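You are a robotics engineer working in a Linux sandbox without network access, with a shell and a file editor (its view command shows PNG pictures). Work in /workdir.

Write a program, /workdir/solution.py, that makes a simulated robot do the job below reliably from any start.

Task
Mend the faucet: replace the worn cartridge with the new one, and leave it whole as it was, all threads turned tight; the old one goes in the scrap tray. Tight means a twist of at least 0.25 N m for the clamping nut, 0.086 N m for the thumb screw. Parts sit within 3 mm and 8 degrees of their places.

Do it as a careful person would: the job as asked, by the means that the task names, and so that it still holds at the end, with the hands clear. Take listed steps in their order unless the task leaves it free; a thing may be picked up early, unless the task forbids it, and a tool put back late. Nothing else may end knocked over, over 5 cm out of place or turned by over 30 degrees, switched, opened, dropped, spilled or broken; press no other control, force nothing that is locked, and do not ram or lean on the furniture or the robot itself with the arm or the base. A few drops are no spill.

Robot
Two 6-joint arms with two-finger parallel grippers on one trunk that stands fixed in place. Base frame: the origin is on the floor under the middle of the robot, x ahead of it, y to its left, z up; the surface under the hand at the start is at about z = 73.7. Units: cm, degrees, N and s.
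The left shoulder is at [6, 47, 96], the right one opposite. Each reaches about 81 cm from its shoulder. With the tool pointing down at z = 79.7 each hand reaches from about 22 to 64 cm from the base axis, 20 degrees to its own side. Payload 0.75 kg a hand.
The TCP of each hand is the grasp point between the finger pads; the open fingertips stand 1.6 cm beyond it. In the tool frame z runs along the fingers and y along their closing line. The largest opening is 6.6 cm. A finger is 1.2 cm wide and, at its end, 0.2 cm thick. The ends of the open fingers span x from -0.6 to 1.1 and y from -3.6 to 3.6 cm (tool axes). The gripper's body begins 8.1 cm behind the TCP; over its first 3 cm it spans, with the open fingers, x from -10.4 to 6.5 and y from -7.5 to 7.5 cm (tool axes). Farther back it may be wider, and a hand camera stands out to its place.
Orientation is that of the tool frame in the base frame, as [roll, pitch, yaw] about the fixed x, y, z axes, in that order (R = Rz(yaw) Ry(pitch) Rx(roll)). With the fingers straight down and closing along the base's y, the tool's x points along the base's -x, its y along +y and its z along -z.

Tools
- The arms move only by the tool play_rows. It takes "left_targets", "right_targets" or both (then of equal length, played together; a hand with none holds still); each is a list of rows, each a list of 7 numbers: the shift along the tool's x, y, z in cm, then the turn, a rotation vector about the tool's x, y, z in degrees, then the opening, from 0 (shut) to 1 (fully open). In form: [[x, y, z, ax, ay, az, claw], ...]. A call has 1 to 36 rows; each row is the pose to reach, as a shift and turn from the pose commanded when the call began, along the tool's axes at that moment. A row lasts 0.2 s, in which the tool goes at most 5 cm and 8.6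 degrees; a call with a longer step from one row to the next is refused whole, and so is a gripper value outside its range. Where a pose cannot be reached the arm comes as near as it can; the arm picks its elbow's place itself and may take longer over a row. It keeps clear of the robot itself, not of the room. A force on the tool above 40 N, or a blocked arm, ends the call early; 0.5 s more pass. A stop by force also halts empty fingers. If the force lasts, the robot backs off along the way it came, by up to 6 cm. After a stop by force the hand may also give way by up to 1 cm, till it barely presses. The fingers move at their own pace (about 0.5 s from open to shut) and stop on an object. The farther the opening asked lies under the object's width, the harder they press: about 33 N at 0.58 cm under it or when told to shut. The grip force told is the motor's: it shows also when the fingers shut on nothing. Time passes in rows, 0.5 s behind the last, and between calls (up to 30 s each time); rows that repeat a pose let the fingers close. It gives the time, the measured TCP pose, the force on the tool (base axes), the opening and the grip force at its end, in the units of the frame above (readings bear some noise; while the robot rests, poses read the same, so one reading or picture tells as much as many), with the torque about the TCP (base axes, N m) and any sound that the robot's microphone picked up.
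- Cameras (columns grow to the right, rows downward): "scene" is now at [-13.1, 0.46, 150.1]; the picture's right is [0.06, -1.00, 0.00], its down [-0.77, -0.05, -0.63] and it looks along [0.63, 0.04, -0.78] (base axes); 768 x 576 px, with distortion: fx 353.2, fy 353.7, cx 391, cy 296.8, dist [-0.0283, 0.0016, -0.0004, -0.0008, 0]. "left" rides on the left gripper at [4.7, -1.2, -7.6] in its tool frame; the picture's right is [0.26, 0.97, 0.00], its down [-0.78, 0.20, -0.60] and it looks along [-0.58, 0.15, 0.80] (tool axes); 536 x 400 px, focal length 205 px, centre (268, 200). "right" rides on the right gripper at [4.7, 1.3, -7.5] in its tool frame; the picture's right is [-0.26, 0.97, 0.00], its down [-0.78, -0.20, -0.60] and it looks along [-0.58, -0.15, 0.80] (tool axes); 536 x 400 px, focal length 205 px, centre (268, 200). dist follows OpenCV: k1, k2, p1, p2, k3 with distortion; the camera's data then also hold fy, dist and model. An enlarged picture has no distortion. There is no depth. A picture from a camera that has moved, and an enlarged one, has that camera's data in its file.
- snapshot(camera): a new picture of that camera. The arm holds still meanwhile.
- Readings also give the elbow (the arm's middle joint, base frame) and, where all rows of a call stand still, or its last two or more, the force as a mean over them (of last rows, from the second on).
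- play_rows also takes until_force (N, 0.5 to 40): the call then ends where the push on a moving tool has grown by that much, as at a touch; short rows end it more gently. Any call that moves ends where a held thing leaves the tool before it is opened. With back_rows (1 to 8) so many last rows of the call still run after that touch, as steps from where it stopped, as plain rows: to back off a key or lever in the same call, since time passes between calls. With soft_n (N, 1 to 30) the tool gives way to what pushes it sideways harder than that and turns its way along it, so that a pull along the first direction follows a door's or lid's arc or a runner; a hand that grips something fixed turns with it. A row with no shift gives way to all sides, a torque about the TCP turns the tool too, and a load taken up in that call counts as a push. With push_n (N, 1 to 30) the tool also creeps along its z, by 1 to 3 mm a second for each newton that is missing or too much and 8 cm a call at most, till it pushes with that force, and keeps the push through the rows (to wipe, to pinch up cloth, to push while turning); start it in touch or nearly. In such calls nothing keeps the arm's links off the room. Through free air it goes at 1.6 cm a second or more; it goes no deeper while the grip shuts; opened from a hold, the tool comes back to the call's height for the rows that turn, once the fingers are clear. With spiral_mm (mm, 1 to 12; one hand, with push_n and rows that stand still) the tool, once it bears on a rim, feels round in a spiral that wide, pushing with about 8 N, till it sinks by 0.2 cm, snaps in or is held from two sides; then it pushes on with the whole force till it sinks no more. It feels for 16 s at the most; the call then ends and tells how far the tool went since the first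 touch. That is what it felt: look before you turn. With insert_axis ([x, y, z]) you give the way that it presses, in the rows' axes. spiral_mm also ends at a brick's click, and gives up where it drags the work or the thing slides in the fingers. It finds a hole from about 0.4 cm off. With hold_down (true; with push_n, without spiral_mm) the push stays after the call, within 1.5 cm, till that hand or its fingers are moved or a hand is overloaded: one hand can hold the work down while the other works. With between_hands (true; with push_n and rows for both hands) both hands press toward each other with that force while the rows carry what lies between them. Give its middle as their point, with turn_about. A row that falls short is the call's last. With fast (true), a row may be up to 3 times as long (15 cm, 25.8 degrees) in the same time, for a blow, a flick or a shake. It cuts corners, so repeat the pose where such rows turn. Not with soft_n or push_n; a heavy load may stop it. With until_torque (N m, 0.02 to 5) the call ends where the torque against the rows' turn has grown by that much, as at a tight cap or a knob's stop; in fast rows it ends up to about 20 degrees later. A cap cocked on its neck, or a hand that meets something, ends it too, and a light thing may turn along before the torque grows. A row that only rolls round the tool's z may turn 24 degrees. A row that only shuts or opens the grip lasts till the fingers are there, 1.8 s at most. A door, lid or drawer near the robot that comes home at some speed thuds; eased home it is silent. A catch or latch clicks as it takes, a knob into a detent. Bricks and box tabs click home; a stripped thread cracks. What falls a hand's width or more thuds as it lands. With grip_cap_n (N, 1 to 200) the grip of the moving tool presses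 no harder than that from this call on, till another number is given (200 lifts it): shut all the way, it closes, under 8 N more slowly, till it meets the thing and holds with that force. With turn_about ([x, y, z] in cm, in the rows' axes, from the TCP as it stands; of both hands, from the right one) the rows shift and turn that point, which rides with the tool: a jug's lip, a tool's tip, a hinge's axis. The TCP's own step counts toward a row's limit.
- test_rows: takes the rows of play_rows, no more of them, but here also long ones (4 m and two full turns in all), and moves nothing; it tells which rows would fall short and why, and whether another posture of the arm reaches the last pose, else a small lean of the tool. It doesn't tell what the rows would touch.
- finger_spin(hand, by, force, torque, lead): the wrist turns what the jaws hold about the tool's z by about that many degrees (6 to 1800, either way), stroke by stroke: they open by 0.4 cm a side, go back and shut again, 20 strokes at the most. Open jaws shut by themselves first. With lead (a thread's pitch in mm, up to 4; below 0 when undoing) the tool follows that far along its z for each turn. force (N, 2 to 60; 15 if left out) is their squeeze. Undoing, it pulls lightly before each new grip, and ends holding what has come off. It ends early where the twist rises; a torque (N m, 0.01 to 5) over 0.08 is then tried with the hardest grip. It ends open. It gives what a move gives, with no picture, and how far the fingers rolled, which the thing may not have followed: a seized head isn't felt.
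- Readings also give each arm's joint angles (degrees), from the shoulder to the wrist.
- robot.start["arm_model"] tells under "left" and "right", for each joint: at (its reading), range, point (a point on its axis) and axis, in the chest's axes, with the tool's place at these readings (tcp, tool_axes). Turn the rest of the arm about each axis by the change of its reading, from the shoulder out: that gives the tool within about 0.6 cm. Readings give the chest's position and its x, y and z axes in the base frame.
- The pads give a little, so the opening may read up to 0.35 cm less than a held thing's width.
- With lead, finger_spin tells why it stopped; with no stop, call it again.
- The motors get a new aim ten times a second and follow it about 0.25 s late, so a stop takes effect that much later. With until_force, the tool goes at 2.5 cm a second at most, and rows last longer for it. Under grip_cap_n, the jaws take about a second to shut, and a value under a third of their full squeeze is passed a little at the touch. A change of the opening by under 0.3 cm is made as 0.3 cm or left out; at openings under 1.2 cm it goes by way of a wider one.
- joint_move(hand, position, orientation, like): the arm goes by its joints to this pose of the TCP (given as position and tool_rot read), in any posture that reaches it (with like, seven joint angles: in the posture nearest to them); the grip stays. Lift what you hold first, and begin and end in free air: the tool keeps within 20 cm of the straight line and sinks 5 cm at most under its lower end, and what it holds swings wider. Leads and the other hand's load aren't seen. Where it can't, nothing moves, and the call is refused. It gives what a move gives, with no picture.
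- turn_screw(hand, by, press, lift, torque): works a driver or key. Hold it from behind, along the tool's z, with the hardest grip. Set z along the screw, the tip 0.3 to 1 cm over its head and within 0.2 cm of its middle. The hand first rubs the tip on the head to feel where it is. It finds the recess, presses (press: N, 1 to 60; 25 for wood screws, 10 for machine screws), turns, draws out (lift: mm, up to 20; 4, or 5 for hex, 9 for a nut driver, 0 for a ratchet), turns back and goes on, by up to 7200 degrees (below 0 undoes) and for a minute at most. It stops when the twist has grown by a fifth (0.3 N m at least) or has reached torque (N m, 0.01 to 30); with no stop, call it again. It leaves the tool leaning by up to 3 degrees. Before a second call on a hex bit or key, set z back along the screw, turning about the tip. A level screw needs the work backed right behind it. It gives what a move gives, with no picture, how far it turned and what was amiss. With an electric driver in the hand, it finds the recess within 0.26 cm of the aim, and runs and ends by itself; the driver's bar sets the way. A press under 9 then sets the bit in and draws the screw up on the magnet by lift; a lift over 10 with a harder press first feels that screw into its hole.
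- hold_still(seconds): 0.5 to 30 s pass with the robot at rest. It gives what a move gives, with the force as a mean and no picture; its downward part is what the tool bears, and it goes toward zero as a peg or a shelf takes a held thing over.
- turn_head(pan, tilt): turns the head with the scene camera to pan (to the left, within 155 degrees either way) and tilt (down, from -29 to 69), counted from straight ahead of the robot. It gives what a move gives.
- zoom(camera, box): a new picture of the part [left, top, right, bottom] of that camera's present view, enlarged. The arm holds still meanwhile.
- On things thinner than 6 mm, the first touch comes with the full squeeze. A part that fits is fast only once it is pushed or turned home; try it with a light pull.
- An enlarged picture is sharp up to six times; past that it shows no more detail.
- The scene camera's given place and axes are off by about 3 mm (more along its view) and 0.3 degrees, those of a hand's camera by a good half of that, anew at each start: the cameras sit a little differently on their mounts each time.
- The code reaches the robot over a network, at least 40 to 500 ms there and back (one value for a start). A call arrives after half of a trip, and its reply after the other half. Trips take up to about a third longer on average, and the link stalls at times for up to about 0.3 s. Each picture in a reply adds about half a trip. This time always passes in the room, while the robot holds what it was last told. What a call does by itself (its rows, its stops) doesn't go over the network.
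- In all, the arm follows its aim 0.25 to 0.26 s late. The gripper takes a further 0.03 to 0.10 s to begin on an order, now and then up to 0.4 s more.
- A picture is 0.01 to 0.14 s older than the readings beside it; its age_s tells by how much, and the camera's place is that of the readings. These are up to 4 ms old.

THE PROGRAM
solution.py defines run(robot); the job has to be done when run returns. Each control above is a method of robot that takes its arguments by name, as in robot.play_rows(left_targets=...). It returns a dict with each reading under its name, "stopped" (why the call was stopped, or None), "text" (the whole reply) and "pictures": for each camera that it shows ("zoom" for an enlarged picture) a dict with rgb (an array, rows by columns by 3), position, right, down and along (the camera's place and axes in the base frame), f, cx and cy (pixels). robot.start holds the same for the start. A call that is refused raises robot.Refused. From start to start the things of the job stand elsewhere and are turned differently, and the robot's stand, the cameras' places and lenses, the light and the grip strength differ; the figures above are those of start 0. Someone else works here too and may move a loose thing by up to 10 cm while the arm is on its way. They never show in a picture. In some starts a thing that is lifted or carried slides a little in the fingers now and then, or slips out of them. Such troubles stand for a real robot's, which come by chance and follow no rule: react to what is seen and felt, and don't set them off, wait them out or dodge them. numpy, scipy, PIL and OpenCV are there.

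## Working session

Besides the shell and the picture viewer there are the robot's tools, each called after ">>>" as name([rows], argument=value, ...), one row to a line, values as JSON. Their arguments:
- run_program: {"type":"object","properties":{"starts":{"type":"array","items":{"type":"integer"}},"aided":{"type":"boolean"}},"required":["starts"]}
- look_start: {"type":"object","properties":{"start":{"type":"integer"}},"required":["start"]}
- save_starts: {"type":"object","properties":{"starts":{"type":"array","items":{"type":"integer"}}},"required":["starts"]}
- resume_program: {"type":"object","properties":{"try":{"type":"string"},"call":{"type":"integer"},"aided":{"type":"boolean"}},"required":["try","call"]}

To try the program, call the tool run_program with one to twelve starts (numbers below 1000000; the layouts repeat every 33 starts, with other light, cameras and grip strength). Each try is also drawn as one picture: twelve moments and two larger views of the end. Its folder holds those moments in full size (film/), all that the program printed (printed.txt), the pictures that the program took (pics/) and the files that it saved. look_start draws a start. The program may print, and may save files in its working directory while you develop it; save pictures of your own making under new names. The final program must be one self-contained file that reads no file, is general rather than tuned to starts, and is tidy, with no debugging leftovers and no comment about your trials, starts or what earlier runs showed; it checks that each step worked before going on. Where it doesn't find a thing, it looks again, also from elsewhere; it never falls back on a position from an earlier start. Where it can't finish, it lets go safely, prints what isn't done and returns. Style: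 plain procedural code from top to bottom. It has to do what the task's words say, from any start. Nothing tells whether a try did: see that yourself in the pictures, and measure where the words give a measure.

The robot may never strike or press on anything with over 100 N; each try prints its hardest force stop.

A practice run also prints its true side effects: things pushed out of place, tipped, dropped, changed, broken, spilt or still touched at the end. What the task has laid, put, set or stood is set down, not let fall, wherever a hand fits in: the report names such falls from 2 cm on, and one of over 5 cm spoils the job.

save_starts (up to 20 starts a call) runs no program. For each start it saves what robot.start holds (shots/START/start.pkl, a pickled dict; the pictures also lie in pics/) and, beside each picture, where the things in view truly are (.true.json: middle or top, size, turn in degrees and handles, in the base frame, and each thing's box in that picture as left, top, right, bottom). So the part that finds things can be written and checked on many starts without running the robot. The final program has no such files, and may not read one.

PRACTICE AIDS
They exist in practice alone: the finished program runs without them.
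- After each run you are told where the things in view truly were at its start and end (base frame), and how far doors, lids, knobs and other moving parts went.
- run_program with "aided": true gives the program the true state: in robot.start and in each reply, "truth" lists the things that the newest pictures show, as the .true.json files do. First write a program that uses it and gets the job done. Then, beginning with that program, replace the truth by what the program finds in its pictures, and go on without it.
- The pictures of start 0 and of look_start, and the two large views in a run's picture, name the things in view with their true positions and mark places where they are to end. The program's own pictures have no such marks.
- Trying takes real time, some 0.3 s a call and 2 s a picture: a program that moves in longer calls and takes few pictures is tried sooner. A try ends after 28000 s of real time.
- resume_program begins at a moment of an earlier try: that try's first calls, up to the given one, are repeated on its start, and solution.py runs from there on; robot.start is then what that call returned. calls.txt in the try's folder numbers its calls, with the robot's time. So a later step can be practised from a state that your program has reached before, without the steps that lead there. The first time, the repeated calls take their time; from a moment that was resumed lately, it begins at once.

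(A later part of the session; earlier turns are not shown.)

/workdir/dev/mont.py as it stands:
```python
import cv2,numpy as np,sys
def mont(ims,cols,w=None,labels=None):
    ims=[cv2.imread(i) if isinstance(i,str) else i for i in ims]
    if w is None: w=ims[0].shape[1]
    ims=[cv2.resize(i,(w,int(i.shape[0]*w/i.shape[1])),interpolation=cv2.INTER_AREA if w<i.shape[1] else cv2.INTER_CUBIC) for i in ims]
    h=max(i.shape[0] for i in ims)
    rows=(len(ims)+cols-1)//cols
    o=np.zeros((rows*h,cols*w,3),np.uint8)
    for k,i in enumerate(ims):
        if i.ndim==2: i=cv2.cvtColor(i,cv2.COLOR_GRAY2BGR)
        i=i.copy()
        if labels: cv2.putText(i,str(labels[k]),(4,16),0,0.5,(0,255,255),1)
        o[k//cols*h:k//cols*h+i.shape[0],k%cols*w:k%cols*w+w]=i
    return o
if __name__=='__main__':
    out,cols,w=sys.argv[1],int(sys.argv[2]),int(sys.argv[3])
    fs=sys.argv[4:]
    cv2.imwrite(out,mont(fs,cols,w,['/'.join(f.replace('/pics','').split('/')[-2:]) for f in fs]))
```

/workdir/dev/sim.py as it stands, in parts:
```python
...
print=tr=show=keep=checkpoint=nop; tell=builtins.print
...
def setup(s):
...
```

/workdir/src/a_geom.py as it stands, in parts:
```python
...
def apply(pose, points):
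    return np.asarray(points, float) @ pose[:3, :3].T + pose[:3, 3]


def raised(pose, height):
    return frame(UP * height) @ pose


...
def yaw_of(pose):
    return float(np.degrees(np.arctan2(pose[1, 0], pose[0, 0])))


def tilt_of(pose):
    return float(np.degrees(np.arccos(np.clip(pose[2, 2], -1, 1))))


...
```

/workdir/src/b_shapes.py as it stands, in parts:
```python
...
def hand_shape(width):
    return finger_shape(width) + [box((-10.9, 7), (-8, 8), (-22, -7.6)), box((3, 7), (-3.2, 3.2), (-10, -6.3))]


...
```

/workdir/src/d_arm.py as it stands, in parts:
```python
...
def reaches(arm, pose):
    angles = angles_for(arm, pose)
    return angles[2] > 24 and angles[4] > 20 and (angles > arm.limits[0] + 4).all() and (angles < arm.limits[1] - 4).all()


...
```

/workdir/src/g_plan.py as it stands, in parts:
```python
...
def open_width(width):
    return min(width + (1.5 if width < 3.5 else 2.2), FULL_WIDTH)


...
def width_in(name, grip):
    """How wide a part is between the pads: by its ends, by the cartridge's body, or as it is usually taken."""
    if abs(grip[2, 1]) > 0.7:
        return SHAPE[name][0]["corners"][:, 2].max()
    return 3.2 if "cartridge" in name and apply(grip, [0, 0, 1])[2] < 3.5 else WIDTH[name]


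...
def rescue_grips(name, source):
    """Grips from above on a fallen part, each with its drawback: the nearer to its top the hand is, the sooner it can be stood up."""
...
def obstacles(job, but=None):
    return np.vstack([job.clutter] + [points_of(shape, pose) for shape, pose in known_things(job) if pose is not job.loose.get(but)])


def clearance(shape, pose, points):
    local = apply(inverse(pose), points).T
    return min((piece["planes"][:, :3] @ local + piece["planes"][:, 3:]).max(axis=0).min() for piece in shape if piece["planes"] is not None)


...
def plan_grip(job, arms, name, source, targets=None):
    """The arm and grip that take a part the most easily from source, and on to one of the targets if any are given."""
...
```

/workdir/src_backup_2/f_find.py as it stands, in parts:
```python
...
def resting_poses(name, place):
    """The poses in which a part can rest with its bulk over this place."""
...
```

```bash
cd /workdir && cat src/a_geom.py src/b_shapes.py src/d_arm.py
```

```text
from functools import lru_cache
from types import SimpleNamespace

import cv2
import numpy as np
from scipy import ndimage
from scipy.optimize import least_squares
from scipy.spatial import ConvexHull, KDTree
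from scipy.spatial.transform import Rotation

UP = np.array([0.0, 0.0, 1.0])


class Mishap(Exception):
    """A step went wrong in a way that another try may mend."""


class Stuck(Exception):
    """The job can't go on."""


# ---------------------------------------------------------------- geometry (cm, degrees; a pose is a 4 x 4 matrix)

def turn(vector):
    return cv2.Rodrigues(np.radians(np.asarray(vector, float)))[0]


def turn_of(matrix):
    return Rotation.from_matrix(matrix[:3, :3]).as_rotvec(degrees=True)


def frame(place=(0, 0, 0), axes=np.eye(3)):
    pose = np.eye(4)
    pose[:3, :3], pose[:3, 3] = axes, place
    return pose


def upright(place, yaw=0.0):
    return frame(place, turn([0, 0, yaw]))


def inverse(pose):
    return frame(-pose[:3, :3].T @ pose[:3, 3], pose[:3, :3].T)


def apply(pose, points):
    return np.asarray(points, float) @ pose[:3, :3].T + pose[:3, 3]


def raised(pose, height):
    return frame(UP * height) @ pose


def turned(pose, vector, centre):
    return frame(centre, turn(vector)) @ frame(-np.asarray(centre)) @ pose


def yaw_of(pose):
    return float(np.degrees(np.arctan2(pose[1, 0], pose[0, 0])))


def tilt_of(pose):
    return float(np.degrees(np.arccos(np.clip(pose[2, 2], -1, 1))))


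def levelled(pose, height):
    """A pose that is nearly upright made quite so, about the point at this height on its axis."""
    return upright(apply(pose, UP * height) - UP * height, yaw_of(pose)) if tilt_of(pose) < 7 else pose


def wrap(angle, period=360.0):
    return (angle + period / 2) % period - period / 2


def length(vector):
    return float(np.linalg.norm(vector))


# ---------------------------------------------------------------- shapes: convex solids with the edges that a camera sees

def segment(a, b, gap):
    a, b = np.asarray(a, float), np.asarray(b, float)
    count = max(1, int(round(length(b - a) / gap)))
    points = a + np.outer((np.arange(count) + 0.5) / count, b - a)
    return np.hstack([points, np.tile((b - a) / length(b - a), (count, 1))])


def circle(radius, z, gap, x=0.0, y=0.0):
    a = np.linspace(0, 2 * np.pi, max(10, int(2 * np.pi * radius / gap)), endpoint=False)
    return np.column_stack([x + radius * np.cos(a), y + radius * np.sin(a), z + 0 * a, -np.sin(a), np.cos(a), 0 * a])


def solid(corners, edges=(), profile=(), gap=0.2):
    corners = np.asarray(corners, float).reshape(-1, 3)
    planes = np.unique(ConvexHull(corners).equations.round(5), axis=0) if len(corners) else None
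    return {"corners": corners, "planes": planes, "edges": np.vstack([np.zeros((0, 6)), *edges]), "profile": profile, "gap": gap}


def box(xs, ys, zs, gap=0.2, pose=np.eye(4)):
    corners = apply(pose, [[x, y, z] for x in xs for y in ys for z in zs])
    return solid(corners, [segment(corners[i], corners[i | bit], gap) for i in range(8) for bit in (1, 2, 4) if not i & bit])


def lathe(profile, creases=None, gap=0.2):
    rims = profile if creases is None else [profile[i] for i in creases]
    corners = np.vstack([circle(r, z, r / 4)[:, :3] for r, z in profile])
    return solid(corners, [circle(r, z, gap) for r, z in rims], profile, gap)


def mark(radius, z, x=0.0, y=0.0, gap=0.2):
    return solid([], [circle(radius, z, gap, x, y)])


def lifted(shape, z):
    return [dict(piece, corners=piece["corners"] + UP * z, edges=piece["edges"] + [0, 0, z, 0, 0, 0],
                 planes=None if piece["planes"] is None else piece["planes"] @ frame(-UP * z),
                 profile=[(r, h + z) for r, h in piece["profile"]]) for piece in shape]


# ---------------------------------------------------------------- the things of the job
# Each frame has z up along the thing's axis. The spout and the handle point along -x, the cartridge's two lugs along y.

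STAND = [box((-7.5, 7.5), (-10, 10), (3.59, 6.13), 0.4),
         box((-9.91, 9.91), (6.02, 10), (0.1, 3.59), 0.4), box((-9.91, 9.91), (-10, -6.02), (0.1, 3.59), 0.4),
         lathe([(2.86, 6.13), (2.86, 6.655)], [1], 0.3), lathe([(2.567, 6.85), (2.567, 13.395)], [1], 0.3),
         solid([[x, y, z - drop] for x, z in ((-2, 10.49), (-11, 10.89)) for y in (-1.58, 1.58) for drop in (0, 1.6)],
               [segment([-3, y, 9.99], [-10, y, 10.29], 0.4) for y in (-1.58, 1.58)]),
         lathe([(1.836, 13.395), (1.836, 14.56)]), mark(1.545, 14.56)]
HANDLE_SECTION = [(-0.915, 0.3), (0.915, 0.3), (-0.6, 0), (0.6, 0), (-0.6, 0.6), (0.6, 0.6)]
CARTRIDGE = [lathe([(1.51, 0), (1.51, 3.17)]), lathe([(1.0, 3.17), (1.0, 4.29)]),
             box((-0.49, 0.49), (-0.49, 0.49), (4.29, 6.6), 0.12), mark(0.21, 6.6),
             box((-0.27, 0.27), (-1.83, -1.3), (1.245, 1.98), 0.12), box((-0.27, 0.27), (1.3, 1.83), (1.245, 1.98), 0.12)]
SHAPE = {
    "worn cartridge": CARTRIDGE,
    "new cartridge": CARTRIDGE,
    "nut": [lathe([(2.228, 0), (2.228, 2.357), (2.1, 2.484)], [0, 2]), mark(1.106, 2.484), mark(1.86, 0)],
    "dome": [lathe([(2.562, 0)] + [(1.579 + 0.983 * np.cos(a), 2.627 + 0.983 * np.sin(a)) for a in np.linspace(0, np.pi / 2, 10)], [0]),
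             mark(1.232, 3.61), mark(2.35, 0)],
    "lever": [lathe([(1.964, 0), (1.964, 2.19), (1.749, 2.406)]),
              mark(0.18, 2.406, -1.21, 0.605), mark(0.18, 2.406, -1.21, -0.605), mark(0.25, 2.406),
              solid([[x, y, z - drop] for x, z in ((-1.7, 1.89), (-8.47, 3.05)) for y, drop in HANDLE_SECTION],
                    [segment([-1.7, y, 1.89 - drop], [-8.47, y, 3.05 - drop], 0.3) for y, drop in HANDLE_SECTION[:4]])],
    "screw": [lathe([(0.88, 0), (0.88, 1.237), (0.805, 1.313)], [0, 2], 0.12), lathe([(0.2, -1.2), (0.2, 0)], [0])],
}
SEAT = {"worn cartridge": 12.6, "new cartridge": 12.6, "nut": 13.71, "dome": 13.4, "lever": 17.25, "screw": 19.66}
LYING = [(90, roll) for roll in (0, 40, 140, 180, 220, 320)]
RESTS = {"worn cartridge": [(0, 0), *LYING], "new cartridge": [(0, 0), *LYING],  # ways to rest: tipped about y, rolled about the axis
         "nut": [(0, 0), (90, 0), (180, 0)], "dome": [(0, 0), (90, 0), (180, 0)], "screw": [(90, 0), (180, 0)],
         "lever": [(0, 0), (-20, 0), (184, 0), (90, 97), (90, -97)]}
TRAY = [box((-6.5, 6.5), (-5, 5), (0, 0.4), 1), box((-6.5, 6.5), (-5, -4.7), (0, 2.8)), box((-6.5, 6.5), (4.7, 5), (0, 2.8)),
        box((-6.5, -6.2), (-5, 5), (0, 2.8)), box((6.2, 6.5), (-5, 5), (0, 2.8))]
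LEAFLET = [solid([[z * 0.51 + x, y, z] for x in (0, 0.1) for y in np.linspace(-21, 21, 22) for z in np.linspace(0, 26.5, 16)],
                 [box((0, 0.1), (-21, 21), (0, 29.7), 1, frame(axes=turn([0, 27, 0])))["edges"]])]
PLINTH = [box((8, 19), (-60, 60), (80, 83), 0.5)]  # the robot's own, in the base frame


def faucet_shape(parts):
    """The stand with these parts on it, each given with its height over its seat."""
    return STAND + [piece for name, height in parts.items() for piece in lifted(SHAPE[name], SEAT[name] + height)]


@lru_cache
def finger_shape(width):
    blade = [(x, y, 1.65) for x in (-0.65, 0.68) for y in (-0.03, 0.3)] + [(x, y, -4.3) for x in (-2.1, 2.1) for y in (-0.03, 3)]
    root = [(x, y, z) for x in (-3, 3) for y in (0.6, 3.2) for z in (-4.3, -8)]
    return [solid([[x, side * (width / 2 + y), z] for x, y, z in corners]) for corners in (blade, root) for side in (-1, 1)]


@lru_cache
def hand_shape(width):
    return finger_shape(width) + [box((-10.9, 7), (-8, 8), (-22, -7.6)), box((3, 7), (-3.2, 3.2), (-10, -6.3))]


def points_of(shape, pose):
    return apply(pose, np.vstack([np.vstack([piece["corners"], piece["edges"][::3, :3]]) for piece in shape]))


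# ---------------------------------------------------------------- the arms
# arm.aim is the commanded pose and arm.angles are the joints as read. arm.errors tell how the arm truly differs:
# six joint offsets, a shift of its foot, and a shift and turn of its camera. All other poses are true ones.

FULL_WIDTH = 6.6
FLANGE = turn([0, 90, 0])
STIFFNESS = np.array([75.0, 460, 400, 18, 65, 18])  # N cm per degree
USUAL_LAG = np.array([[-0.15, -1.7, -0.85, -0.15, -0.2, -0.25], [0.15, -0.3, -0.05, 0.15, 0.15, 0.2]])  # of each joint, either way
LAG_SPREAD = np.array([0.25, 1.1, 1.3, 0.55, 0.6, 0.6])


def chain(arm, angles):
    """The tool's pose at these joint angles, and each joint's axis and place."""
    axes, place, joints = np.eye(3), arm.shoulder, []
    for angle, axis, link in zip(angles, (2, 1, 1, 0, 1, 0), (0, arm.links[0], arm.links[1], 0, 0, arm.links[2])):
        joints.append((axes[:, axis], place))
        axes = axes @ turn(np.eye(3)[axis] * angle)
        place = place + axes[:, 0] * link
    return frame(place, axes @ FLANGE), joints


def leverage(arm, angles):
    """How far the tool rises for a radian of each joint."""
    tool, joints = chain(arm, angles)
    return np.array([np.cross(axis, tool[:3, 3] - place)[2] for axis, place in joints])


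def joint_angles(arm, pose):
    upper, fore, hand = arm.links
    wrist = pose[:3, 3] - hand * pose[:3, 2] - arm.shoulder
    elbow = np.arccos(np.clip((wrist @ wrist - upper ** 2 - fore ** 2) / (2 * upper * fore), -1, 1))
    lift = np.arctan2(wrist[2], np.hypot(*wrist[:2])) + np.arctan2(fore * np.sin(elbow), upper + fore * np.cos(elbow))
    heading = np.arctan2(wrist[1], wrist[0])
    rest = turn([0, np.degrees(lift - elbow), 0]) @ turn([0, 0, -np.degrees(heading)]) @ pose[:3, :3] @ FLANGE.T
    return np.degrees([heading, -lift, elbow, np.arctan2(rest[1, 0], -rest[2, 0]),
                       np.arccos(np.clip(rest[0, 0], -1, 1)), np.arctan2(rest[0, 1], rest[0, 2])])


def make_arm(robot, side):
    model = robot.start["arm_model"][side]
    chest = frame(robot.start["chest position"], np.transpose(robot.start["chest axes"]))
    corners = apply(chest, [model["point"][1], model["point"][3], model["point"][5], model["tcp"]])
    arm = SimpleNamespace(robot=robot, side=side, shoulder=corners[0], links=np.linalg.norm(np.diff(corners, axis=0), axis=1),
                          errors=np.zeros(15), sightings=[], opening=FULL_WIDTH, aim=None, held=None, hold=None, span=0,
                          snapped=False, sought=None, view=robot.start["pictures"][side], lag=USUAL_LAG.copy())
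    note(arm, robot.start)
    tool, joints = chain(arm, arm.angles)
    arm.camera = arm.mount = inverse(tool) @ camera_pose(robot.start["pictures"][side])
    arm.limits = np.array([sorted(angle + np.sign(axis @ chest[:3, :3] @ model["axis"][j]) * (np.array(model["range"][j]) - model["at"][j]))
                           for j, angle, (axis, _) in zip((0, 1, 3, 4, 5, 6), arm.angles, joints)]).T
    return arm


def note(arm, reply):
    axes = Rotation.from_euler("xyz", reply[arm.side + "_tool_rot"], degrees=True).as_matrix()
    arm.angles = joint_angles(arm, frame(reply[arm.side + "_position"], axes))
    arm.width, arm.torque = reply[arm.side + "_grip_width"], np.array(reply[arm.side + "_torque"])
    arm.posture = list(reply[arm.side + "_joint angles"])
    arm.snapped |= "snap" in (reply.get("heard") or "")
    return reply


def true_pose(arm, angles, errors):
    return frame(errors[6:9]) @ chain(arm, angles + errors[:6])[0]


def tool_pose(arm):
    return true_pose(arm, arm.angles, arm.errors)


def angles_for(arm, pose):
    return joint_angles(arm, frame(-arm.errors[6:9]) @ pose) - arm.errors[:6]


def reaches(arm, pose):
    angles = angles_for(arm, pose)
    return angles[2] > 24 and angles[4] > 20 and (angles > arm.limits[0] + 4).all() and (angles < arm.limits[1] - 4).all()


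def heading_to(arm, place):
    return float(np.degrees(np.arctan2(place[1] - arm.shoulder[1], place[0] - arm.shoulder[0])))


def pointing_down(place, yaw=0.0, lean=0.0):
    """The tool facing along yaw with its camera behind it, and its fingers swung forward from the vertical by lean."""
    return frame(place, turn([0, 0, yaw]) @ turn([0, 180 - lean, 0]))


def swing_to(arm, pose):
    """Go by the joints, after which the commanded pose is known."""
    arm.aim = chain(arm, angles_for(arm, pose) + arm.lag.mean(axis=0))[0]
    note(arm, arm.robot.joint_move(hand=arm.side, position=arm.aim[:3, 3].tolist(), like=arm.posture,
                                   orientation=Rotation.from_matrix(arm.aim[:3, :3]).as_euler("xyz", degrees=True).tolist()))


def between(start, goal, step, swing):
    """Poses on the straight way to the goal, at most step cm and swing degrees apart."""
    shift, rotation = goal[:3, 3] - start[:3, 3], turn_of(inverse(start) @ goal)
    count = max(1, int(np.ceil(max(length(shift) / step, length(rotation) / swing))))
    return [frame(start[:3, 3] + shift * k / count, start[:3, :3] @ turn(rotation * k / count)) for k in range(1, count + 1)]


def has_lost(arm):
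    return arm.held and arm.width < 0.6 * arm.span


def play(arm, aims):
    """Command these poses one after the other; tells whether the robot let all of them run."""
    aims = [pose for a, b in zip([arm.aim] + aims, aims) for pose in between(a, b, 6, 24)]
    for first in range(0, len(aims), 36):
        steps = [inverse(arm.aim) @ pose for pose in aims[first:first + 36]]
        rows = [np.r_[step[:3, 3], turn_of(step), arm.opening / FULL_WIDTH].tolist() for step in steps]
        stopped = note(arm, arm.robot.play_rows(fast=True, **{arm.side + "_targets": rows}))["stopped"]
        arm.aim = aims[first:first + 36][-1]
        if stopped:
            swing_to(arm, tool_pose(arm))
        if has_lost(arm):
            raise Mishap(f"the {arm.held} slipped out of the fingers")
        if stopped:
            return False
    return True


def follow(arm, path, push=None):
    """Lead the tool along these poses, commanding each joint ahead by the lag that its friction and load give it.

    With push, the tool may be in touch and bears down by that many newtons; without, the lags are learnt anew at the end.
    """
    last, way, aims = arm.angles, np.zeros(6), []
    for pose in path:
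        angles = angles_for(arm, pose)
        way, last = np.clip(way + (angles - last) / 0.08, -1, 1), angles
        order = angles + arm.lag.mean(axis=0) + way * (arm.lag[1] - arm.lag[0]) / 2
        if push:
            order -= push * leverage(arm, angles) / STIFFNESS
        aims.append(chain(arm, order)[0])
    start = arm.angles  # dev
    done = play(arm, aims + aims[-1:])
    TRACE.append((arm.side, start, last, way, order, arm.angles, push, len(path), len(LOG) + BASE))  # dev
    if push is None:
        if not done:
            raise Mishap("the arm met something on its way")
        for j in np.flatnonzero((abs(way) == 1) & (abs(last - arm.angles) < 1.5)):
            arm.lag[int(way[j] > 0), j] += 0.6 * (last - arm.angles)[j]
        arm.lag = np.clip(arm.lag, USUAL_LAG - LAG_SPREAD, USUAL_LAG + LAG_SPREAD)


def move(arm, goal, step=3.0, push=None):
    follow(arm, between(tool_pose(arm), goal, step, 10), push)


def settle(arm, goal, within=0.08):
    for attempt in range(7):
        miss = length((tool_pose(arm) - goal)[:3, 3] * [1, 1, 0.5])
        if miss < within and length(turn_of(inverse(goal) @ tool_pose(arm))) < 0.8:
            return
        if attempt > 1 and miss > 0.3 or attempt == 6: print("   settle", attempt, (tool_pose(arm) - goal)[:3, 3])  # dev
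        if miss > 0.5 and attempt > 2:
            raise Mishap("something holds the hand up")
        move(arm, goal, 1.0)


def set_grip(arm, opening, force=200):
    arm.opening = opening
    note(arm, arm.robot.play_rows(grip_cap_n=force, **{arm.side + "_targets": [[0, 0, 0, 0, 0, 0, opening / FULL_WIDTH]] * 2}))
```

```bash
cd /workdir && cat src/c_fit.py; cat dev/d3.py dev/x11.py dev/x8.py dev/mk.py; ls dev
```

```text
# ---------------------------------------------------------------- fitting shapes to pictures

def camera_pose(picture):
    axes = np.column_stack([picture["right"], picture["down"], picture["along"]])
    return frame(picture["position"], Rotation.from_matrix(axes).as_matrix())


def project(picture, points):
    return points[..., :2] / np.maximum(points[..., 2:], 0.5) * picture["f"] + [picture["cx"], picture["cy"]]


def tones(picture, blur):
    """The picture on a log scale, where contrast doesn't depend on the light."""
    if ("tones", blur) not in picture:
        picture["tones", blur] = np.log(cv2.GaussianBlur(np.asarray(picture["rgb"], np.float32), (0, 0), blur) + 25)
    return picture["tones", blur]


def sample(image, pixels):
    flat = np.asarray(pixels, np.float32).reshape(-1, 2)
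    padded = np.resize(flat, (len(flat) // 1000 + 1, 1000, 2))
    values = cv2.remap(image, padded, None, cv2.INTER_LINEAR, borderMode=cv2.BORDER_REPLICATE)
    return values.reshape(-1, *image.shape[2:])[:len(flat)].reshape(*pixels.shape[:-1], *image.shape[2:])


def hidden(points, bodies):
    """Which of these points lie behind or in the bodies, given as (shape, pose); all in the camera's frame."""
    result = np.zeros(len(points), bool)
    for shape, pose in bodies:
        back = inverse(pose)
        eye, rays = back[:3, 3], points @ back[:3, :3].T
        for piece in shape:
            if piece["planes"] is not None:
                normals = piece["planes"][:, :3]
                rate = rays @ normals.T + 1e-12
                crossing = -(normals @ eye + piece["planes"][:, 3] + 0.02) / rate
                enters = np.where(rate < 0, crossing, 0).max(axis=1)
                leaves = np.where(rate > 0, crossing, 1).min(axis=1)
                result |= np.maximum(enters, 0) < np.minimum(leaves, 1)
    return result


def outline(picture, shape, pose, covers=()):
    """The visible points on a shape's edges and silhouettes, each with its tangent, in the shape's frame."""
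    eye = inverse(pose)[:3, 3]
    edges = []
    for piece in shape:
        edges.append(piece["edges"])
        for (r0, z0), (r1, z1) in zip(piece["profile"], piece["profile"][1:]):
            cosine = ((z1 - z0) * r0 + (r0 - r1) * (z0 - eye[2])) / ((z1 - z0) * np.hypot(*eye[:2]) + 1e-9)
            if abs(cosine) < 1:
                for a in np.arctan2(eye[1], eye[0]) + np.arccos(cosine) * np.array([-1, 1]):
                    c, s = np.cos(a), np.sin(a)
                    edges.append(segment([r0 * c, r0 * s, z0], [r1 * c, r1 * s, z1], piece["gap"]))
    edges = np.vstack(edges)
    points = apply(pose, edges[:, :3])
    pixels = project(picture, points)
    inside = (points[:, 2] > 1) & (pixels > 3).all(axis=1) & (pixels < np.array(picture["rgb"].shape[1::-1]) - 4).all(axis=1)
    return edges[inside & ~hidden(points, [(shape, pose), *covers])]


def edge_pixels(picture, edges, pose):
    pixels = project(picture, apply(pose, edges[:, :3]))
    along = project(picture, apply(pose, edges[:, :3] + 0.01 * edges[:, 3:])) - pixels
    along /= np.linalg.norm(along, axis=1, keepdims=True) + 1e-12
    return pixels - 0.5, along[:, ::-1] * [1, -1]


def edge_candidates(picture, pixels, normals, reach):
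    """Where along each normal the picture has an edge (pixels), and how clear it is (0 to 1)."""
    steps = np.arange(-reach - 2, reach + 3)
    lines = pixels[:, None] + normals[:, None] * steps[None, :, None]
    aside = (normals[:, ::-1] * [1, -1])[:, None]
    colours = np.exp(np.mean([sample(tones(picture, 0.8), lines + k * aside) for k in (-3, -1.5, 0, 1.5, 3)], axis=0))
    slope = np.linalg.norm(colours[:, 2:] - colours[:, :-2], axis=2)
    before, here, after = slope[:, :-2], slope[:, 1:-1], slope[:, 2:]
    peak = (here > before) & (here >= after)
    offsets = steps[2:-2] + np.where(peak, 0.5 * (before - after) / np.minimum(before - 2 * here + after, -1e-6), 0)
    contrast = (here / colours[:, 2:-2].mean(axis=2)) ** 2
    return offsets, np.where(peak, contrast / (contrast + 0.12 ** 2), 0)


def fit(picture, shape, pose, slack, covers=(), reach=8.0, pivot=(0, 0, 0), prior=None):
    """Refine a shape's pose in the camera's frame by its edges.

    slack tells how far the pose may lie from the prior: shifts along and turns about the shape's axes at the pivot.
    Gives the pose and the share of the visible edges that the picture bears out.
    """
    prior = pose if prior is None else prior
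    centre = frame(pivot)
    stiffness = 1 / np.r_[slack[:3], np.radians(slack[3:])] ** 2
    support = 0.0
    for width in np.geomspace(max(reach / 2, 1.0), 1.0, 5):
        edges = outline(picture, shape, pose, covers)
        if len(edges) < 12:
            return pose, 0.0
        anchors, normals = edge_pixels(picture, edges, pose)
        offsets, clarity = edge_candidates(picture, anchors, normals, int(2.5 * width + 1))
        rows = np.arange(len(edges))
        for _ in range(4):
            points = apply(pose, edges[:, :3])
            gaps = offsets - ((project(picture, points) - 0.5 - anchors) * normals).sum(axis=1)[:, None]
            likely = clarity * np.exp(-0.5 * (gaps / width) ** 2)
            best = likely.argmax(axis=1)
            gap, support = gaps[rows, best], float(likely[rows, best].mean())
            weight = likely[rows, best] / (2 * width) ** 2
            pull = np.column_stack([normals, -(normals * points[:, :2]).sum(axis=1) / points[:, 2]]) * picture["f"] / points[:, 2:]
            pull = pull @ pose[:3, :3]
            jacobian = np.hstack([pull, np.cross(edges[:, :3] - pivot, pull)])
            away = inverse(prior @ centre) @ pose @ centre
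            away = np.r_[away[:3, 3], np.radians(turn_of(away))]
            step = np.linalg.solve(jacobian.T * weight @ jacobian + np.diag(stiffness), jacobian.T @ (weight * gap) - stiffness * away)
            pose = pose @ centre @ frame(step[:3], turn(np.degrees(step[3:]))) @ inverse(centre)
    return pose, support


def edge_map(picture, blur):
    """How clear an edge each pixel has, for each of eight directions of its normal."""
    if ("edges", blur) not in picture:
        image = tones(picture, blur)
        dx, dy = (cv2.Sobel(image, cv2.CV_32F, i, 1 - i) * blur / 4 for i in (1, 0))
        xx, xy, yy = (dx * dx).sum(axis=2), (dx * dy).sum(axis=2), (dy * dy).sum(axis=2)
        layers = []
        for a in np.arange(8) * np.pi / 8:
            power = np.maximum((xx - yy) * np.float32(np.cos(2 * a)) + xy * np.float32(2 * np.sin(2 * a)), 0)
            layers.append(np.pad((power / (xx + yy + 0.1 ** 2))[1:-1, 1:-1] ** 2, 1))
        picture["edges", blur] = np.array(layers)
    return picture["edges", blur]


def slide(picture, shape, poses, span, covers=(), blur=2.0):
    """Slide each pose's outline up to span pixels over the picture; gives (score, pose at its best place), best first."""
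    layers = edge_map(picture, blur)
    shifts = np.arange(-int(span / blur), int(span / blur) + 1) * int(blur)
    found = []
    for pose in poses:
        edges = outline(picture, shape, pose, covers)
        if len(edges) < 12:
            continue
        pixels, normals = edge_pixels(picture, edges[::1 + len(edges) // 250], pose)
        layer = np.round(np.arctan2(normals[:, 1], normals[:, 0]) * 8 / np.pi).astype(int) % 8
        columns = np.clip(np.round(pixels[:, :1]).astype(int) + shifts, 0, layers.shape[2] - 1)
        rows = np.clip(np.round(pixels[:, 1:]).astype(int) + shifts, 0, layers.shape[1] - 1)
        scores = layers[layer[:, None, None], rows[:, :, None], columns[:, None, :]].mean(axis=0)
        row, column = np.unravel_index(scores.argmax(), scores.shape)
        middle = pixels.mean(axis=0) - [picture["cx"], picture["cy"]]
        a, b = np.r_[middle, picture["f"]], np.r_[middle + shifts[[column, row]], picture["f"]]
        axis = np.cross(a, b)
        swing = turn(axis / (length(axis) + 1e-9) * np.degrees(np.arctan2(length(axis), a @ b)))
        found.append((float(scores.max()), frame(axes=swing) @ pose))
    return sorted(found, key=lambda item: -item[0])


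def search(picture, shape, poses, span, slack, covers=(), pivot=(0, 0, 0), keep=3):
    """The best fit near any of these poses, and its support."""
    fits = []
    for _, pose in slide(picture, shape, poses, span, covers)[:keep]:
        rough = fit(picture, shape, pose, slack, covers, 6, pivot)[0]
        fits.append(fit(picture, shape, rough, slack, covers, 3, pivot, pose))
    return max(fits, key=lambda item: item[1], default=(poses[0], 0.0))
import sys; seed=int(sys.argv[1]); N=int(sys.argv[2]); names=sys.argv[3:]; sys.argv=sys.argv[:1]
__name__='x'
exec(open('/workdir/dev/sim.py').read())
rng=np.random.default_rng(seed); order=['new cartridge','nut','dome','lever','screw']
for k in range(N):
    job=None
    while not job: s=int(rng.integers(0,60)); job=setup(s)
    name=order[int(names[k%len(names)])]
    job.mounted=dict.fromkeys(order[:order.index(name)],0.); job.loose={}; job.screw_in_lever=False
    for arm in job.arms.values(): arm.sightings=[0,0,0]
    while True:
        p=apply(job.faucet,[rng.normal(-2,8),rng.normal(-8 if k%len(names)==0 else 12,12),0])
        R=resting_poses(name,p); tips=sorted({round(tilt_of(r)) for r in R}); t=rng.choice(tips+[90]); R=[r for r in R if round(tilt_of(r))==t]; pose=R[rng.integers(len(R))]
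        P=points_of(SHAPE[name],pose)
        if p[0]>19 and clearance(STAND+[box((-7,7),(-9,9),(-1,4))],job.faucet,P)>0 and clearance([box((-6.5,6.5),(-5,5),(-1,4))],job.tray,P)>0 and apply(inverse(job.faucet),p)[0]<12: break
    job.loose[name]=LAST[name]=pose
    EV.clear(); t0=time.time(); tell=nop
    try: persist(job,install,name)
    except Stuck as e: EV.insert(0,'STUCK %s'%e)
    builtins.print(s,name,p[:2].round(),apply(inverse(job.faucet),p)[:2].round(),pose[:3,2].round(1),' '.join(EV[:12]),'%.0fs'%(time.time()-t0),flush=True)

def main(robot):
    rng = np.random.default_rng(int(abs(robot.start['left_position'][0] * 1000 + robot.start['right_position'][1] * 7777)) + SEED)
    real = Logged.__getattr__(robot, 'play_rows'); S = dict(n=0, armed=None, seen=set())
    def play_rows(**kw):
        job = JOB[0]; side = 'left' if 'left_targets' in kw else 'right'; arm = job.arms[side]; rows = kw[side + '_targets']
        if arm.held and arm.held not in job.mounted and kw.get('fast'):
            if job.done not in S['seen']:
                S['seen'].add(job.done); S['armed'] = int(rng.integers(3, 42)) if rng.random() < 0.5 else None
            if S['armed'] is not None:
                k = S['armed']
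                if k >= len(rows): S['armed'] -= len(rows)
                else:
                    S['armed'] = None
                    rows = [list(r) for r in rows[:k + 3]]
                    for r in rows[k:]: r[6] = min((WIDTH[arm.held] + 0.8) / 6.6, 1)
                    real(fast=True, **{side + '_targets': rows})
                    real(**{side + '_targets': [[0, 0, -2.5, 0, 0, 0, rows[-1][6]]] * 2})
                    r = real(**{side + '_targets': [[0, 0, 0, 0, 0, 0, 0]] * 4})
                    t = TRUTH.get(TRUE_NAME[arm.held], {})
                    tell('DROP', arm.held, np.round(r[side + '_position']), '->', t.get('centre'), t.get('tilt'))
                    return dict(r, stopped='left')
        return real(**kw)
    robot.play_rows = play_rows
    real_run(robot)
SEED = 0
def main(robot):
    real_run(robot)
"""python3 dev/mk.py dev/xN.py [try call]  -> solution.py"""
import sys,glob,pickle,base64
src=''.join(open(f).read() for f in sorted(glob.glob('/workdir/src/*.py')))
src=src.replace('def run(robot):','def real_run(robot):')
src+=open('/workdir/dev/wrap.py').read()
if len(sys.argv)>2:
    c=int(sys.argv[3]); src+='BASE=%d\nSTATE=%r\n'%(c,base64.b64encode(pickle.load(open('/workdir/runs/%s/check.pkl'%sys.argv[2],'rb'))[c]))
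else: src+='BASE=0\n'
src+=open('/workdir/dev/common.py').read()+open(sys.argv[1]).read()
open('/workdir/solution.py','w').write(src)
compile(src,'s','exec')
a5.py
a6.py
all.py
ba.py
calls.py
common.py
d3.py
dl.py
e1.py
e2.py
e3.py
e4.py
e5.py
e6.py
e7.py
fits.py
kin.py
lib0.py
m1.py
maps.py
mk.py
models.py
mont.py
sim.py
stats.py
sub.py
t1.py
tru.py
truth.py
v1.py
wrap.py
x1.py
x10.py
x11.py
x12.py
x13.py
x14.py
x15.py
x2.py
x3.py
x4.py
x5.py
x6.py
x7.py
x8.py
x9.py
```

```bash
cd /workdir && cat dev/sim.py dev/wrap.py dev/common.py dev/sub.py dev/all.py
```

```text
"""offline check of the planning alone: python3 dev/sim.py [starts]"""
exec(open('/workdir/dev/all.py').read())
import builtins
LOG=[];BASE=0;TRUTH={};TRUE_NAME={k:k for k in SHAPE}
def nop(*a,**k): pass
print=tr=show=keep=checkpoint=nop; tell=builtins.print
EV=[]
def play(arm,aims):
    arm.angles=joint_angles(arm,aims[-1]); arm.aim=aims[-1]
    for a in aims:
        q=joint_angles(arm,a)
        if (q<arm.limits[0]).any() or (q>arm.limits[1]).any() or q[2]<5 or q[4]<8:
            if not EV or not EV[-1].startswith('LIM'): EV.append('LIM%s'%q.round())
    return True
def follow(arm,path,push=None): return play(arm,path)
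def swing_to(arm,pose): play(arm,[pose])
def set_grip(arm,o,force=200): arm.opening=arm.width=o
def grasp(arm,name,pose,force=200):
    arm.held,arm.hold=name,inverse(tool_pose(arm))@pose; arm.span=arm.width=width_in(name,inverse(arm.hold))
    e='%s:%s%d'%(name[:3],arm.side[0].upper(),round(180-tilt_of(tool_pose(arm))))+('w%.1f/%d'%(arm.span,180-tilt_of(arm.hold)) if tilt_of(pose)>30 else '')
    if not EV or EV[-1]!=e: EV.append(e)
def sight(job,arm): arm.sightings.append(0); return True
def check_hold(job,arm): return True
def look_at_loose(*a): return True
def seat_error(*a): return 0,0
def lower(arm,target,floor,twist=0): move(arm,target@inverse(arm.hold))
def work_down(*a): return 0
def screw_in(*a): pass
def locate_tray(job): pass
def hand_view(arm): pass
def tray_is_there(*a): return True
LAST={}
def locate(job,name): job.loose[name]=LAST[name]
_ps=plan_strokes
def plan_strokes(*a):
    r=_ps(*a); EV.append('(%d)'%(r[2]-r[1])); return r
_sd=set_down
def set_down(job,arm,t):
    EV.append('@%.0f,%.0f'%tuple(t[:2,3])); LAST[arm.held]=upright([*t[:2,3],t[2,3] if tilt_of(t)<1 else job.faucet[2,3]],yaw_of(t)) if tilt_of(t)<45 else t; EV.append('t%d'%round(tilt_of(t))) if tilt_of(t)>1 else 0; _sd(job,arm,t)
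def setup(s):
    T=truth(s); job=new_job(SimpleNamespace(start=start(s),Refused=OSError))
    d=T.get('dome shroud')
    if not d or 'new cartridge' not in T or 'scrap' not in T: return None
    job.faucet=F=upright([*d['centre'][:2], d['foot_top_z'][0] - 13.4], d['yaw'] + 90)
    c=T['new cartridge']; job.loose['new cartridge']=upright([*c['centre'][:2],F[2,3]],c['yaw']+90)
    job.tray=upright([*T['scrap']['top'][:2],F[2,3]],T['scrap']['yaw'])
    l=T.get('leaflet'); job.leaflet=upright([*l['centre'][:2],F[2,3]],l['yaw']+90)@frame([-8.6,0,0]) if l else F@frame([13,-16,0])
    job.worker, job.helper = sorted(job.arms.values(), key=lambda arm: length((arm.shoulder - job.faucet[:3, 3])[:2]))
    G=apply(inverse(F),GRID); Lf=apply(inverse(job.leaflet),GRID); Tr=apply(inverse(job.tray),GRID)
    job.bare=(GRID[...,0]>24.5)&(G[...,0]>-21)&(G[...,1]<45)&(G[...,1]>-45)&~((abs(G[...,0]-3)<14)&(abs(G[...,1])<11.5))&~((abs(G[...,0]+15)<3)&(abs(G[...,1]-20)<4))&~((Lf[...,0]>-1)&(abs(Lf[...,1])<22))&~((abs(Tr[...,0])<7)&(abs(Tr[...,1])<6))
    for arm in job.arms.values(): swing_to(arm,rest_pose(arm))
    return job
if __name__=='__main__':
  for s in [int(a) for a in sys.argv[1:]] or sorted(int(x) for x in os.listdir('/workdir/shots')):
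    job=setup(s)
    if not job: continue
    EV.clear(); t0=time.time()
    try:
        for step,name in STEPS:
            if step.__name__!='survey': persist(job,step,name)
    except Stuck as e: EV.append('STUCK %s'%e)
    tell(s,'%.0f'%length((job.worker.shoulder-job.faucet[:3,3])[:2]),' '.join(EV),'%.0fs'%(time.time()-t0))

# ================= dev wrapper
import pickle, time, base64, traceback
np.set_printoptions(precision=2, suppress=True, linewidth=200)
JOB = []; LOG = []; TRACE = []; TRUTH = {}; CHECK = {}
import builtins
OUT = []
def print(*a): OUT.append(' '.join(str(x) for x in a))
def tell(*a): print(*a); builtins.print(*a)
class Logged:
    def __init__(s, robot):
        s._r = robot; s.start = robot.start; s.Refused = robot.Refused; s.last = robot.start
        for t in robot.start.get('truth') or []: TRUTH[t['name']] = t
    def __getattr__(s, name):
        def f(**kw):
            r = getattr(s._r, name)(**kw)
            for t in r.get('truth') or []: TRUTH[t['name']] = t
            if 'left_position' in r: s.last = r
            LOG.append((name, kw, {k: v for k, v in r.items() if k != 'pictures'}, {c: {k: v for k, v in p.items() if k != 'rgb'} for c, p in r.get('pictures', {}).items()}))
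            if r.get('stopped') or 'heard' in r.get('text', ''):
                print('   [%d] %s' % (len(LOG) + BASE, name), (r.get('stopped') or '')[:90], [l for l in r['text'].split('\n') if 'heard' in l])
            return r
        return f
def tr(*names):
    for n in names:
        t = TRUTH.get(n)
        if t: print('     true', n, t['centre'], t.get('yaw'), t.get('tilt'), t.get('foot_top_z'))
def show(arm, tag=''):
    r = arm.robot.last; T = tool_pose(arm)
    print('[%d]' % (len(LOG) + BASE), tag, 't', r['t'], T[:3, 3], 'z', T[:3, 2][:2] * 57.3, 'yaw %.1f' % wrap(yaw_of(T) + 180), 'F', r.get(arm.side + '_mean force', r[arm.side + '_force']), 'T', r[arm.side + '_torque'], 'w', arm.width, r[arm.side + '_grasp_force'])
FITS = []
def keep(p, shape, pose, covers, tag):
    e = outline(p, shape, pose, covers)
    FITS.append((len(LOG), tag, project(p, apply(pose, e[:, :3])).astype(np.float32), pose))
def checkpoint(job, tag=''):
    arms = job.arms.values(); rob = job.robot
    for a in [job, *arms]: a.robot = None
    views = [a.view for a in arms]
    for a in arms: a.view = None
    CHECK[len(LOG) + BASE] = pickle.dumps(job)
    for a, v in zip(arms, views): a.view = v
    for a in [job, *arms]: a.robot = rob
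    print('== checkpoint', len(LOG) + BASE, tag)
def restore(robot):
    job = pickle.loads(base64.b64decode(STATE))
    for a in [job, *job.arms.values()]: a.robot = robot
    for a in job.arms.values(): a.view = dict(rgb=np.zeros((400, 536, 3)), f=205, cx=268, cy=200)
    return job
def run(robot):
    LOG.clear(); OUT.clear(); TRACE.clear(); TRUTH.clear(); CHECK.clear(); FITS.clear(); t0 = time.time()
    try: main(Logged(robot))
    except Exception: tell(traceback.format_exc()[-900:])
    finally:
        pickle.dump(LOG, open('log.pkl', 'wb')); pickle.dump(FITS, open('fits.pkl', 'wb')); pickle.dump(TRACE, open('trace.pkl', 'wb')); pickle.dump(CHECK, open('check.pkl', 'wb'))
        open('dev.txt', 'w').write('\n'.join(OUT) + '\n')
        tell('calls', len(LOG), 'pictures', sum(len(l[3]) for l in LOG), 'real %.0f s' % (time.time() - t0))
TRUE_NAME = {'screw': 'thumb screw', 'lever': 'faucet lever', 'dome': 'dome shroud', 'nut': 'clamping nut', 'worn cartridge': 'worn cartridge', 'new cartridge': 'new cartridge'}
def true_faucet():
    d = TRUTH['dome shroud']
    return upright([*d['centre'][:2], d['foot_top_z'][0] - 13.4], d['yaw'] + 90)
def true_loose(n):
    d = TRUTH[n]
    return upright([*d['centre'][:2], d['foot_top_z'][0]], d['yaw'] + 90)
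def sub(path, old, new, count=1):
    path='/workdir/'+path
    s=open(path).read()
    assert old in s, (path, old)
    open(path,'w').write(s.replace(old,new,count))
def redef(path, name, new):
    """replace a top-level function"""
    import re
    path='/workdir/'+path
    s=open(path).read()
    m=re.search(r'^def %s\(.*?(?=^\S|\Z)'%name, s, re.S|re.M)
    assert m, name
    tail='\n\n' if m.end()<len(s) else ''
    open(path,'w').write(s[:m.start()]+(new.strip('\n')+'\n'+tail if new else '')+s[m.end():])
import glob,sys
sys.path.insert(0,'/workdir/dev')
TRACE=[]
for f in sorted(glob.glob('/workdir/src/*.py')): exec(compile(open(f).read(),f,'exec'))
from dl import load,rgb
from truth import truth,start
import pickle,time,os
from mont import mont
def draw(p,items,scale=2,gain=1.3):
    im=cv2.resize(cv2.convertScaleAbs(p['rgb'][:,:,::-1],alpha=gain),None,fx=scale,fy=scale,interpolation=cv2.INTER_CUBIC)
    for shape,pose,covers,col in items:
        e=outline(p,shape,pose,covers)
        for u in project(p,apply(pose,e[:,:3])): cv2.circle(im,tuple(int(round(x*16)) for x in (u*scale-.5)),14,col,-1,cv2.LINE_AA,4)
    return im
def sheet(ims,out,cols=3,width=640):
    ims=[cv2.resize(i,(width,int(width*.75)),interpolation=cv2.INTER_AREA) for i in ims]
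    while len(ims)%cols: ims.append(ims[0]*0)
    cv2.imwrite(out,np.vstack([np.hstack(ims[i:i+cols]) for i in range(0,len(ims),cols)]))
def label(im,t): cv2.putText(im,t,(5,22),0,.7,(0,255,255),2); return im
def readpose(r,h): return frame(r[h+'_position'],Rotation.from_euler('xyz',r[h+'_tool_rot'],degrees=True).as_matrix())
```

```bash
cd /workdir && cp -r src src_backup_3 && cat > dev/p1.py <<'EOF'
import sys; sys.argv=sys.argv[:1]
__name__='x'
exec(open('/workdir/dev/sim.py').read())
import cProfile,pstats
job=setup(3); name='screw'
job.mounted=dict.fromkeys(['new cartridge','nut','dome','lever'],0.); job.loose={}; job.screw_in_lever=False
for name in ('screw','new cartridge','nut','dome','lever'):
  p=apply(job.faucet,[-10,18,0])
  R=resting_poses(name,p)
  for t in sorted({round(tilt_of(r)) for r in R}):
    Q=[r for r in R if round(tilt_of(r))==t]
    if t<30: continue
    for pose in Q[:1]+Q[7:8]:
      t0=time.time(); g=rescue_grips(name,pose); t1=time.time()
      pl=plan_grip(job,job.arms.values(),name,pose); t2=time.time()
      builtins.print(name,t,len(g),'%.1f %.1f'%(t1-t0,t2-t1), [round(a) for a,_ in g[:3]], pl and (pl[0].side, round(180-tilt_of(pl[1])), round(180-tilt_of(pose@pl[1])), width_in(name,pl[1])))
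EOF
timeout 500 python3 dev/p1.py
```

```text
screw 90 45 0.1 0.1 [5, 6, 6] None
screw 90 45 0.0 0.1 [5, 6, 6] None
screw 180 24 0.1 0.1 [36, 36, 36] None
new cartridge 90 269 0.1 0.2 [5, 6, 6] ('left', 75, 15, 3.2)
new cartridge 90 269 0.1 0.2 [5, 6, 6] None
nut 90 169 0.1 0.1 [5, 6, 6] None
nut 90 169 0.1 0.1 [5, 6, 6] ('left', 90, 15, 4.42)
nut 180 635 0.1 0.4 [23, 23, 23] None
dome 90 245 0.1 0.2 [5, 6, 6] None
dome 90 245 0.1 0.1 [5, 6, 6] ('left', 95, 5, 5.05)
dome 180 635 0.1 0.4 [23, 23, 23] ('left', 180, 0, 5.05)
lever 90 116 0.1 0.2 [16, 16, 16] None
lever 90 116 0.1 0.2 [16, 16, 16] None
lever 176 1111 0.2 0.7 [23, 23, 23] ('left', 175, 6, 3.8)
lever 176 1111 0.1 0.7 [23, 23, 23] ('left', 170, 6, 3.8)
```

```bash
cd /workdir && cat >> dev/p1.py <<'EOF'
builtins.print(p, job.faucet[:3,3], yaw_of(job.faucet), job.loose['new cartridge'][:3,3], job.tray[:3,3])
for s in range(33):
    j=setup(s)
    if j: builtins.print(s, j.faucet[:2,3].round(), round(yaw_of(j.faucet)), 'new', j.loose['new cartridge'][:2,3].round(), 'tray', j.tray[:2,3].round(), j.worker.side)
EOF
timeout 500 python3 dev/p1.py | tail -35
```

```text
screw 90 45 0.0 0.1 [5, 6, 6] None
screw 90 45 0.0 0.1 [5, 6, 6] None
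screw 180 24 0.1 0.1 [36, 36, 36] None
new cartridge 90 269 0.1 0.2 [5, 6, 6] ('left', 75, 15, 3.2)
new cartridge 90 269 0.1 0.2 [5, 6, 6] None
nut 90 169 0.1 0.2 [5, 6, 6] None
nut 90 169 0.1 0.1 [5, 6, 6] ('left', 90, 15, 4.42)
nut 180 635 0.1 0.4 [23, 23, 23] None
dome 90 245 0.1 0.2 [5, 6, 6] None
dome 90 245 0.1 0.1 [5, 6, 6] ('left', 95, 5, 5.05)
dome 180 635 0.1 0.4 [23, 23, 23] ('left', 180, 0, 5.05)
lever 90 116 0.1 0.2 [16, 16, 16] None
lever 90 116 0.1 0.2 [16, 16, 16] None
lever 176 1111 0.1 0.8 [23, 23, 23] ('left', 175, 6, 3.8)
lever 176 1111 0.1 0.7 [23, 23, 23] ('left', 170, 6, 3.8)Traceback (most recent call last):
  File "/workdir/dev/p1.py", line 17, in <module>
    builtins.print(p, job.faucet[:3,3], yaw_of(job.faucet), job.loose['new cartridge'][:3,3], job.tray[:3,3])
                                                            ~~~~~~~~~^^^^^^^^^^^^^^^^^
KeyError: 'new cartridge'
```

View /workdir/start0/pics/000_scene.png

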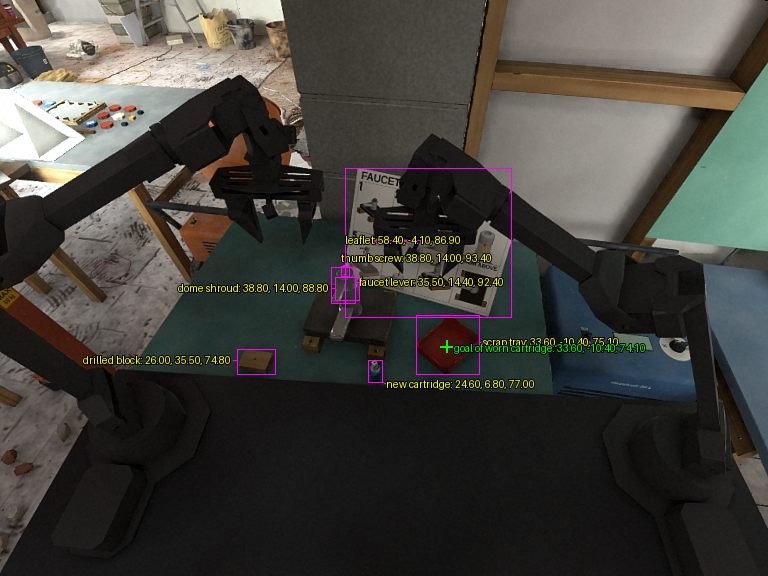

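```bash
cd /workdir && cat > dev/p1.py <<'EOF'
import sys; sys.argv=sys.argv[:1]
__name__='x'
exec(open('/workdir/dev/sim.py').read())
from collections import Counter
job=setup(3); name='screw'
job.mounted=dict.fromkeys(['new cartridge','nut','dome','lever'],0.); job.loose={}; job.screw_in_lever=False
p=apply(job.faucet,[-10,18,0]); builtins.print(p, job.faucet[:3,3], yaw_of(job.faucet)); arm=job.arms['left']; builtins.print(arm.shoulder, arm.links, arm.limits.round())
pts=obstacles(job)
for name in ('screw','nut'):
  R=[r for r in resting_poses(name,p) if round(tilt_of(r))==90]
  for pose in R[::4]:
    C=Counter()
    for d,g in rescue_grips(name,pose):
        tool=pose@g; hand=hand_shape(open_width(width_in(name,g)))
        if not reaches(arm,tool): C['reach']+=1
        elif not reaches(arm,raised(tool,6)): C['reach2']+=1
        elif clearance(hand,tool,pts)<.1: C['room']+=1
        else: C['ok']+=1
    builtins.print(name,pose[:3,2].round(1),C)
for s in range(33):
    j=setup(s)
    if j: builtins.print(s, j.faucet[:2,3].round(), round(yaw_of(j.faucet)), 'new', j.loose['new cartridge'][:2,3].round(), 'tray', j.tray[:2,3].round(), j.worker.side, end=' | ')
EOF
timeout 500 python3 dev/p1.py
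```

```text
[19.51 22.64 73.2 ] [39.1 16.3 73.2] 43.0
[ 6.01 47.   96.  ] [30.58 30.   19.98] [[-175. -183.   -9. -175. -105. -175.]
 [ 175.   -9.  167.  175.  126.  175.]]
screw [1. 0. 0.] Counter({'room': 43, 'reach': 2})
screw [0.5 0.9 0. ] Counter({'room': 41, 'reach': 4})
screw [-0.5  0.9  0. ] Counter({'reach': 32, 'room': 13})
screw [-1.  0.  0.] Counter({'room': 43, 'reach': 2})
screw [-0.5 -0.9  0. ] Counter({'room': 41, 'reach': 4})
screw [ 0.5 -0.9  0. ] Counter({'reach': 31, 'room': 14})
nut [1. 0. 0.] Counter({'room': 135, 'reach': 28, 'reach2': 6})
nut [0.5 0.9 0. ] Counter({'room': 134, 'reach': 29, 'reach2': 6})
nut [-0.5  0.9  0. ] Counter({'room': 115, 'reach': 50, 'reach2': 4})
nut [-1.  0.  0.] Counter({'room': 134, 'reach': 28, 'reach2': 6, 'ok': 1})
nut [-0.5 -0.9  0. ] Counter({'room': 134, 'reach': 29, 'reach2': 6})
nut [ 0.5 -0.9  0. ] Counter({'room': 115, 'reach': 50, 'reach2': 4})
0 [39. 14.] -6 new [25.  7.] tray [ 34. -10.] left | 1 [39. 16.] 0 new [31. -7.] tray [ 36. -16.] left | 2 [40.  8.] -2 new [33. -6.] tray [ 45. -10.] left | 3 [39. 16.] 43 new [27. -2.] tray [59. -9.] left | 4 [46. -2.] -36 new [ 43. -15.] tray [ 28. -23.] right | 5 [45. 15.] 10 new [42. -6.] tray [ 49. -16.] left | 6 [46. 10.] -14 new [40. -1.] tray [ 34. -14.] left | 7 [38. 19.] 3 new [34.  5.] tray [ 38. -13.] left | 8 [42. 14.] -5 new [47. -4.] tray [ 37. -17.] left | 9 [41. 15.] 3 new [42.  1.] tray [ 41. -17.] left | 10 [42.  4.] -12 new [ 32. -14.] tray [ 34. -26.] left | 11 [40. 13.] 1 new [44. -5.] tray [ 39. -19.] left | 12 [48. 19.] -2 new [48. -1.] tray [ 45. -13.] left | 13 [38. 13.] -4 new [36.  0.] tray [ 34. -18.] left | 14 [49. 18.] -10 new [32.  8.] tray [47. -3.] left | 15 [42. 14.] 14 new [47.  0.] tray [ 44. -14.] left | 16 [46. 16.] -11 new [32.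 16.] tray [46. -5.] left | 17 [44. 14.] 0 new [30.  5.] tray [ 42. -18.] left | 18 [42. 19.] -2 new [27. 11.] tray [ 33. -10.] left | 19 [38. 10.] 5 new [32. -7.] tray [ 39. -22.] left | 20 [43. 26.] 0 new [54. 12.] tray [39. -3.] left | 21 [42.  7.] 3 new [26. -6.] tray [ 44. -12.] left | 22 [40. 15.] 4 new [40. -7.] tray [ 41. -17.] left | 23 [39. 26.] 10 new [34. 12.] tray [42. -6.] left | 24 [40. 10.] 8 new [34. -6.] tray [ 43. -22.] left | 25 [40. 17.] -1 new [22.  9.] tray [ 37. -15.] left | 26 [38. 23.] 7 new [31.  3.] tray [40. -9.] left | 27 [40. 12.] 34 new [ 43. -12.] tray [54. -8.] left | 28 [37. 29.] 6 new [29. 15.] tray [42. 10.] left | 29 [44. 16.] 10 new [43. -2.] tray [ 48. -16.] left | 30 [36. 22.] 2 new [31.  4.] tray [ 35. -10.] left | 31 [39.  9.] -9 new [26.  0.] tray [ 32. -22.] left | 32 [41. 13.] -6 new [44. -4.] tray [ 32. -15.] left | 
```

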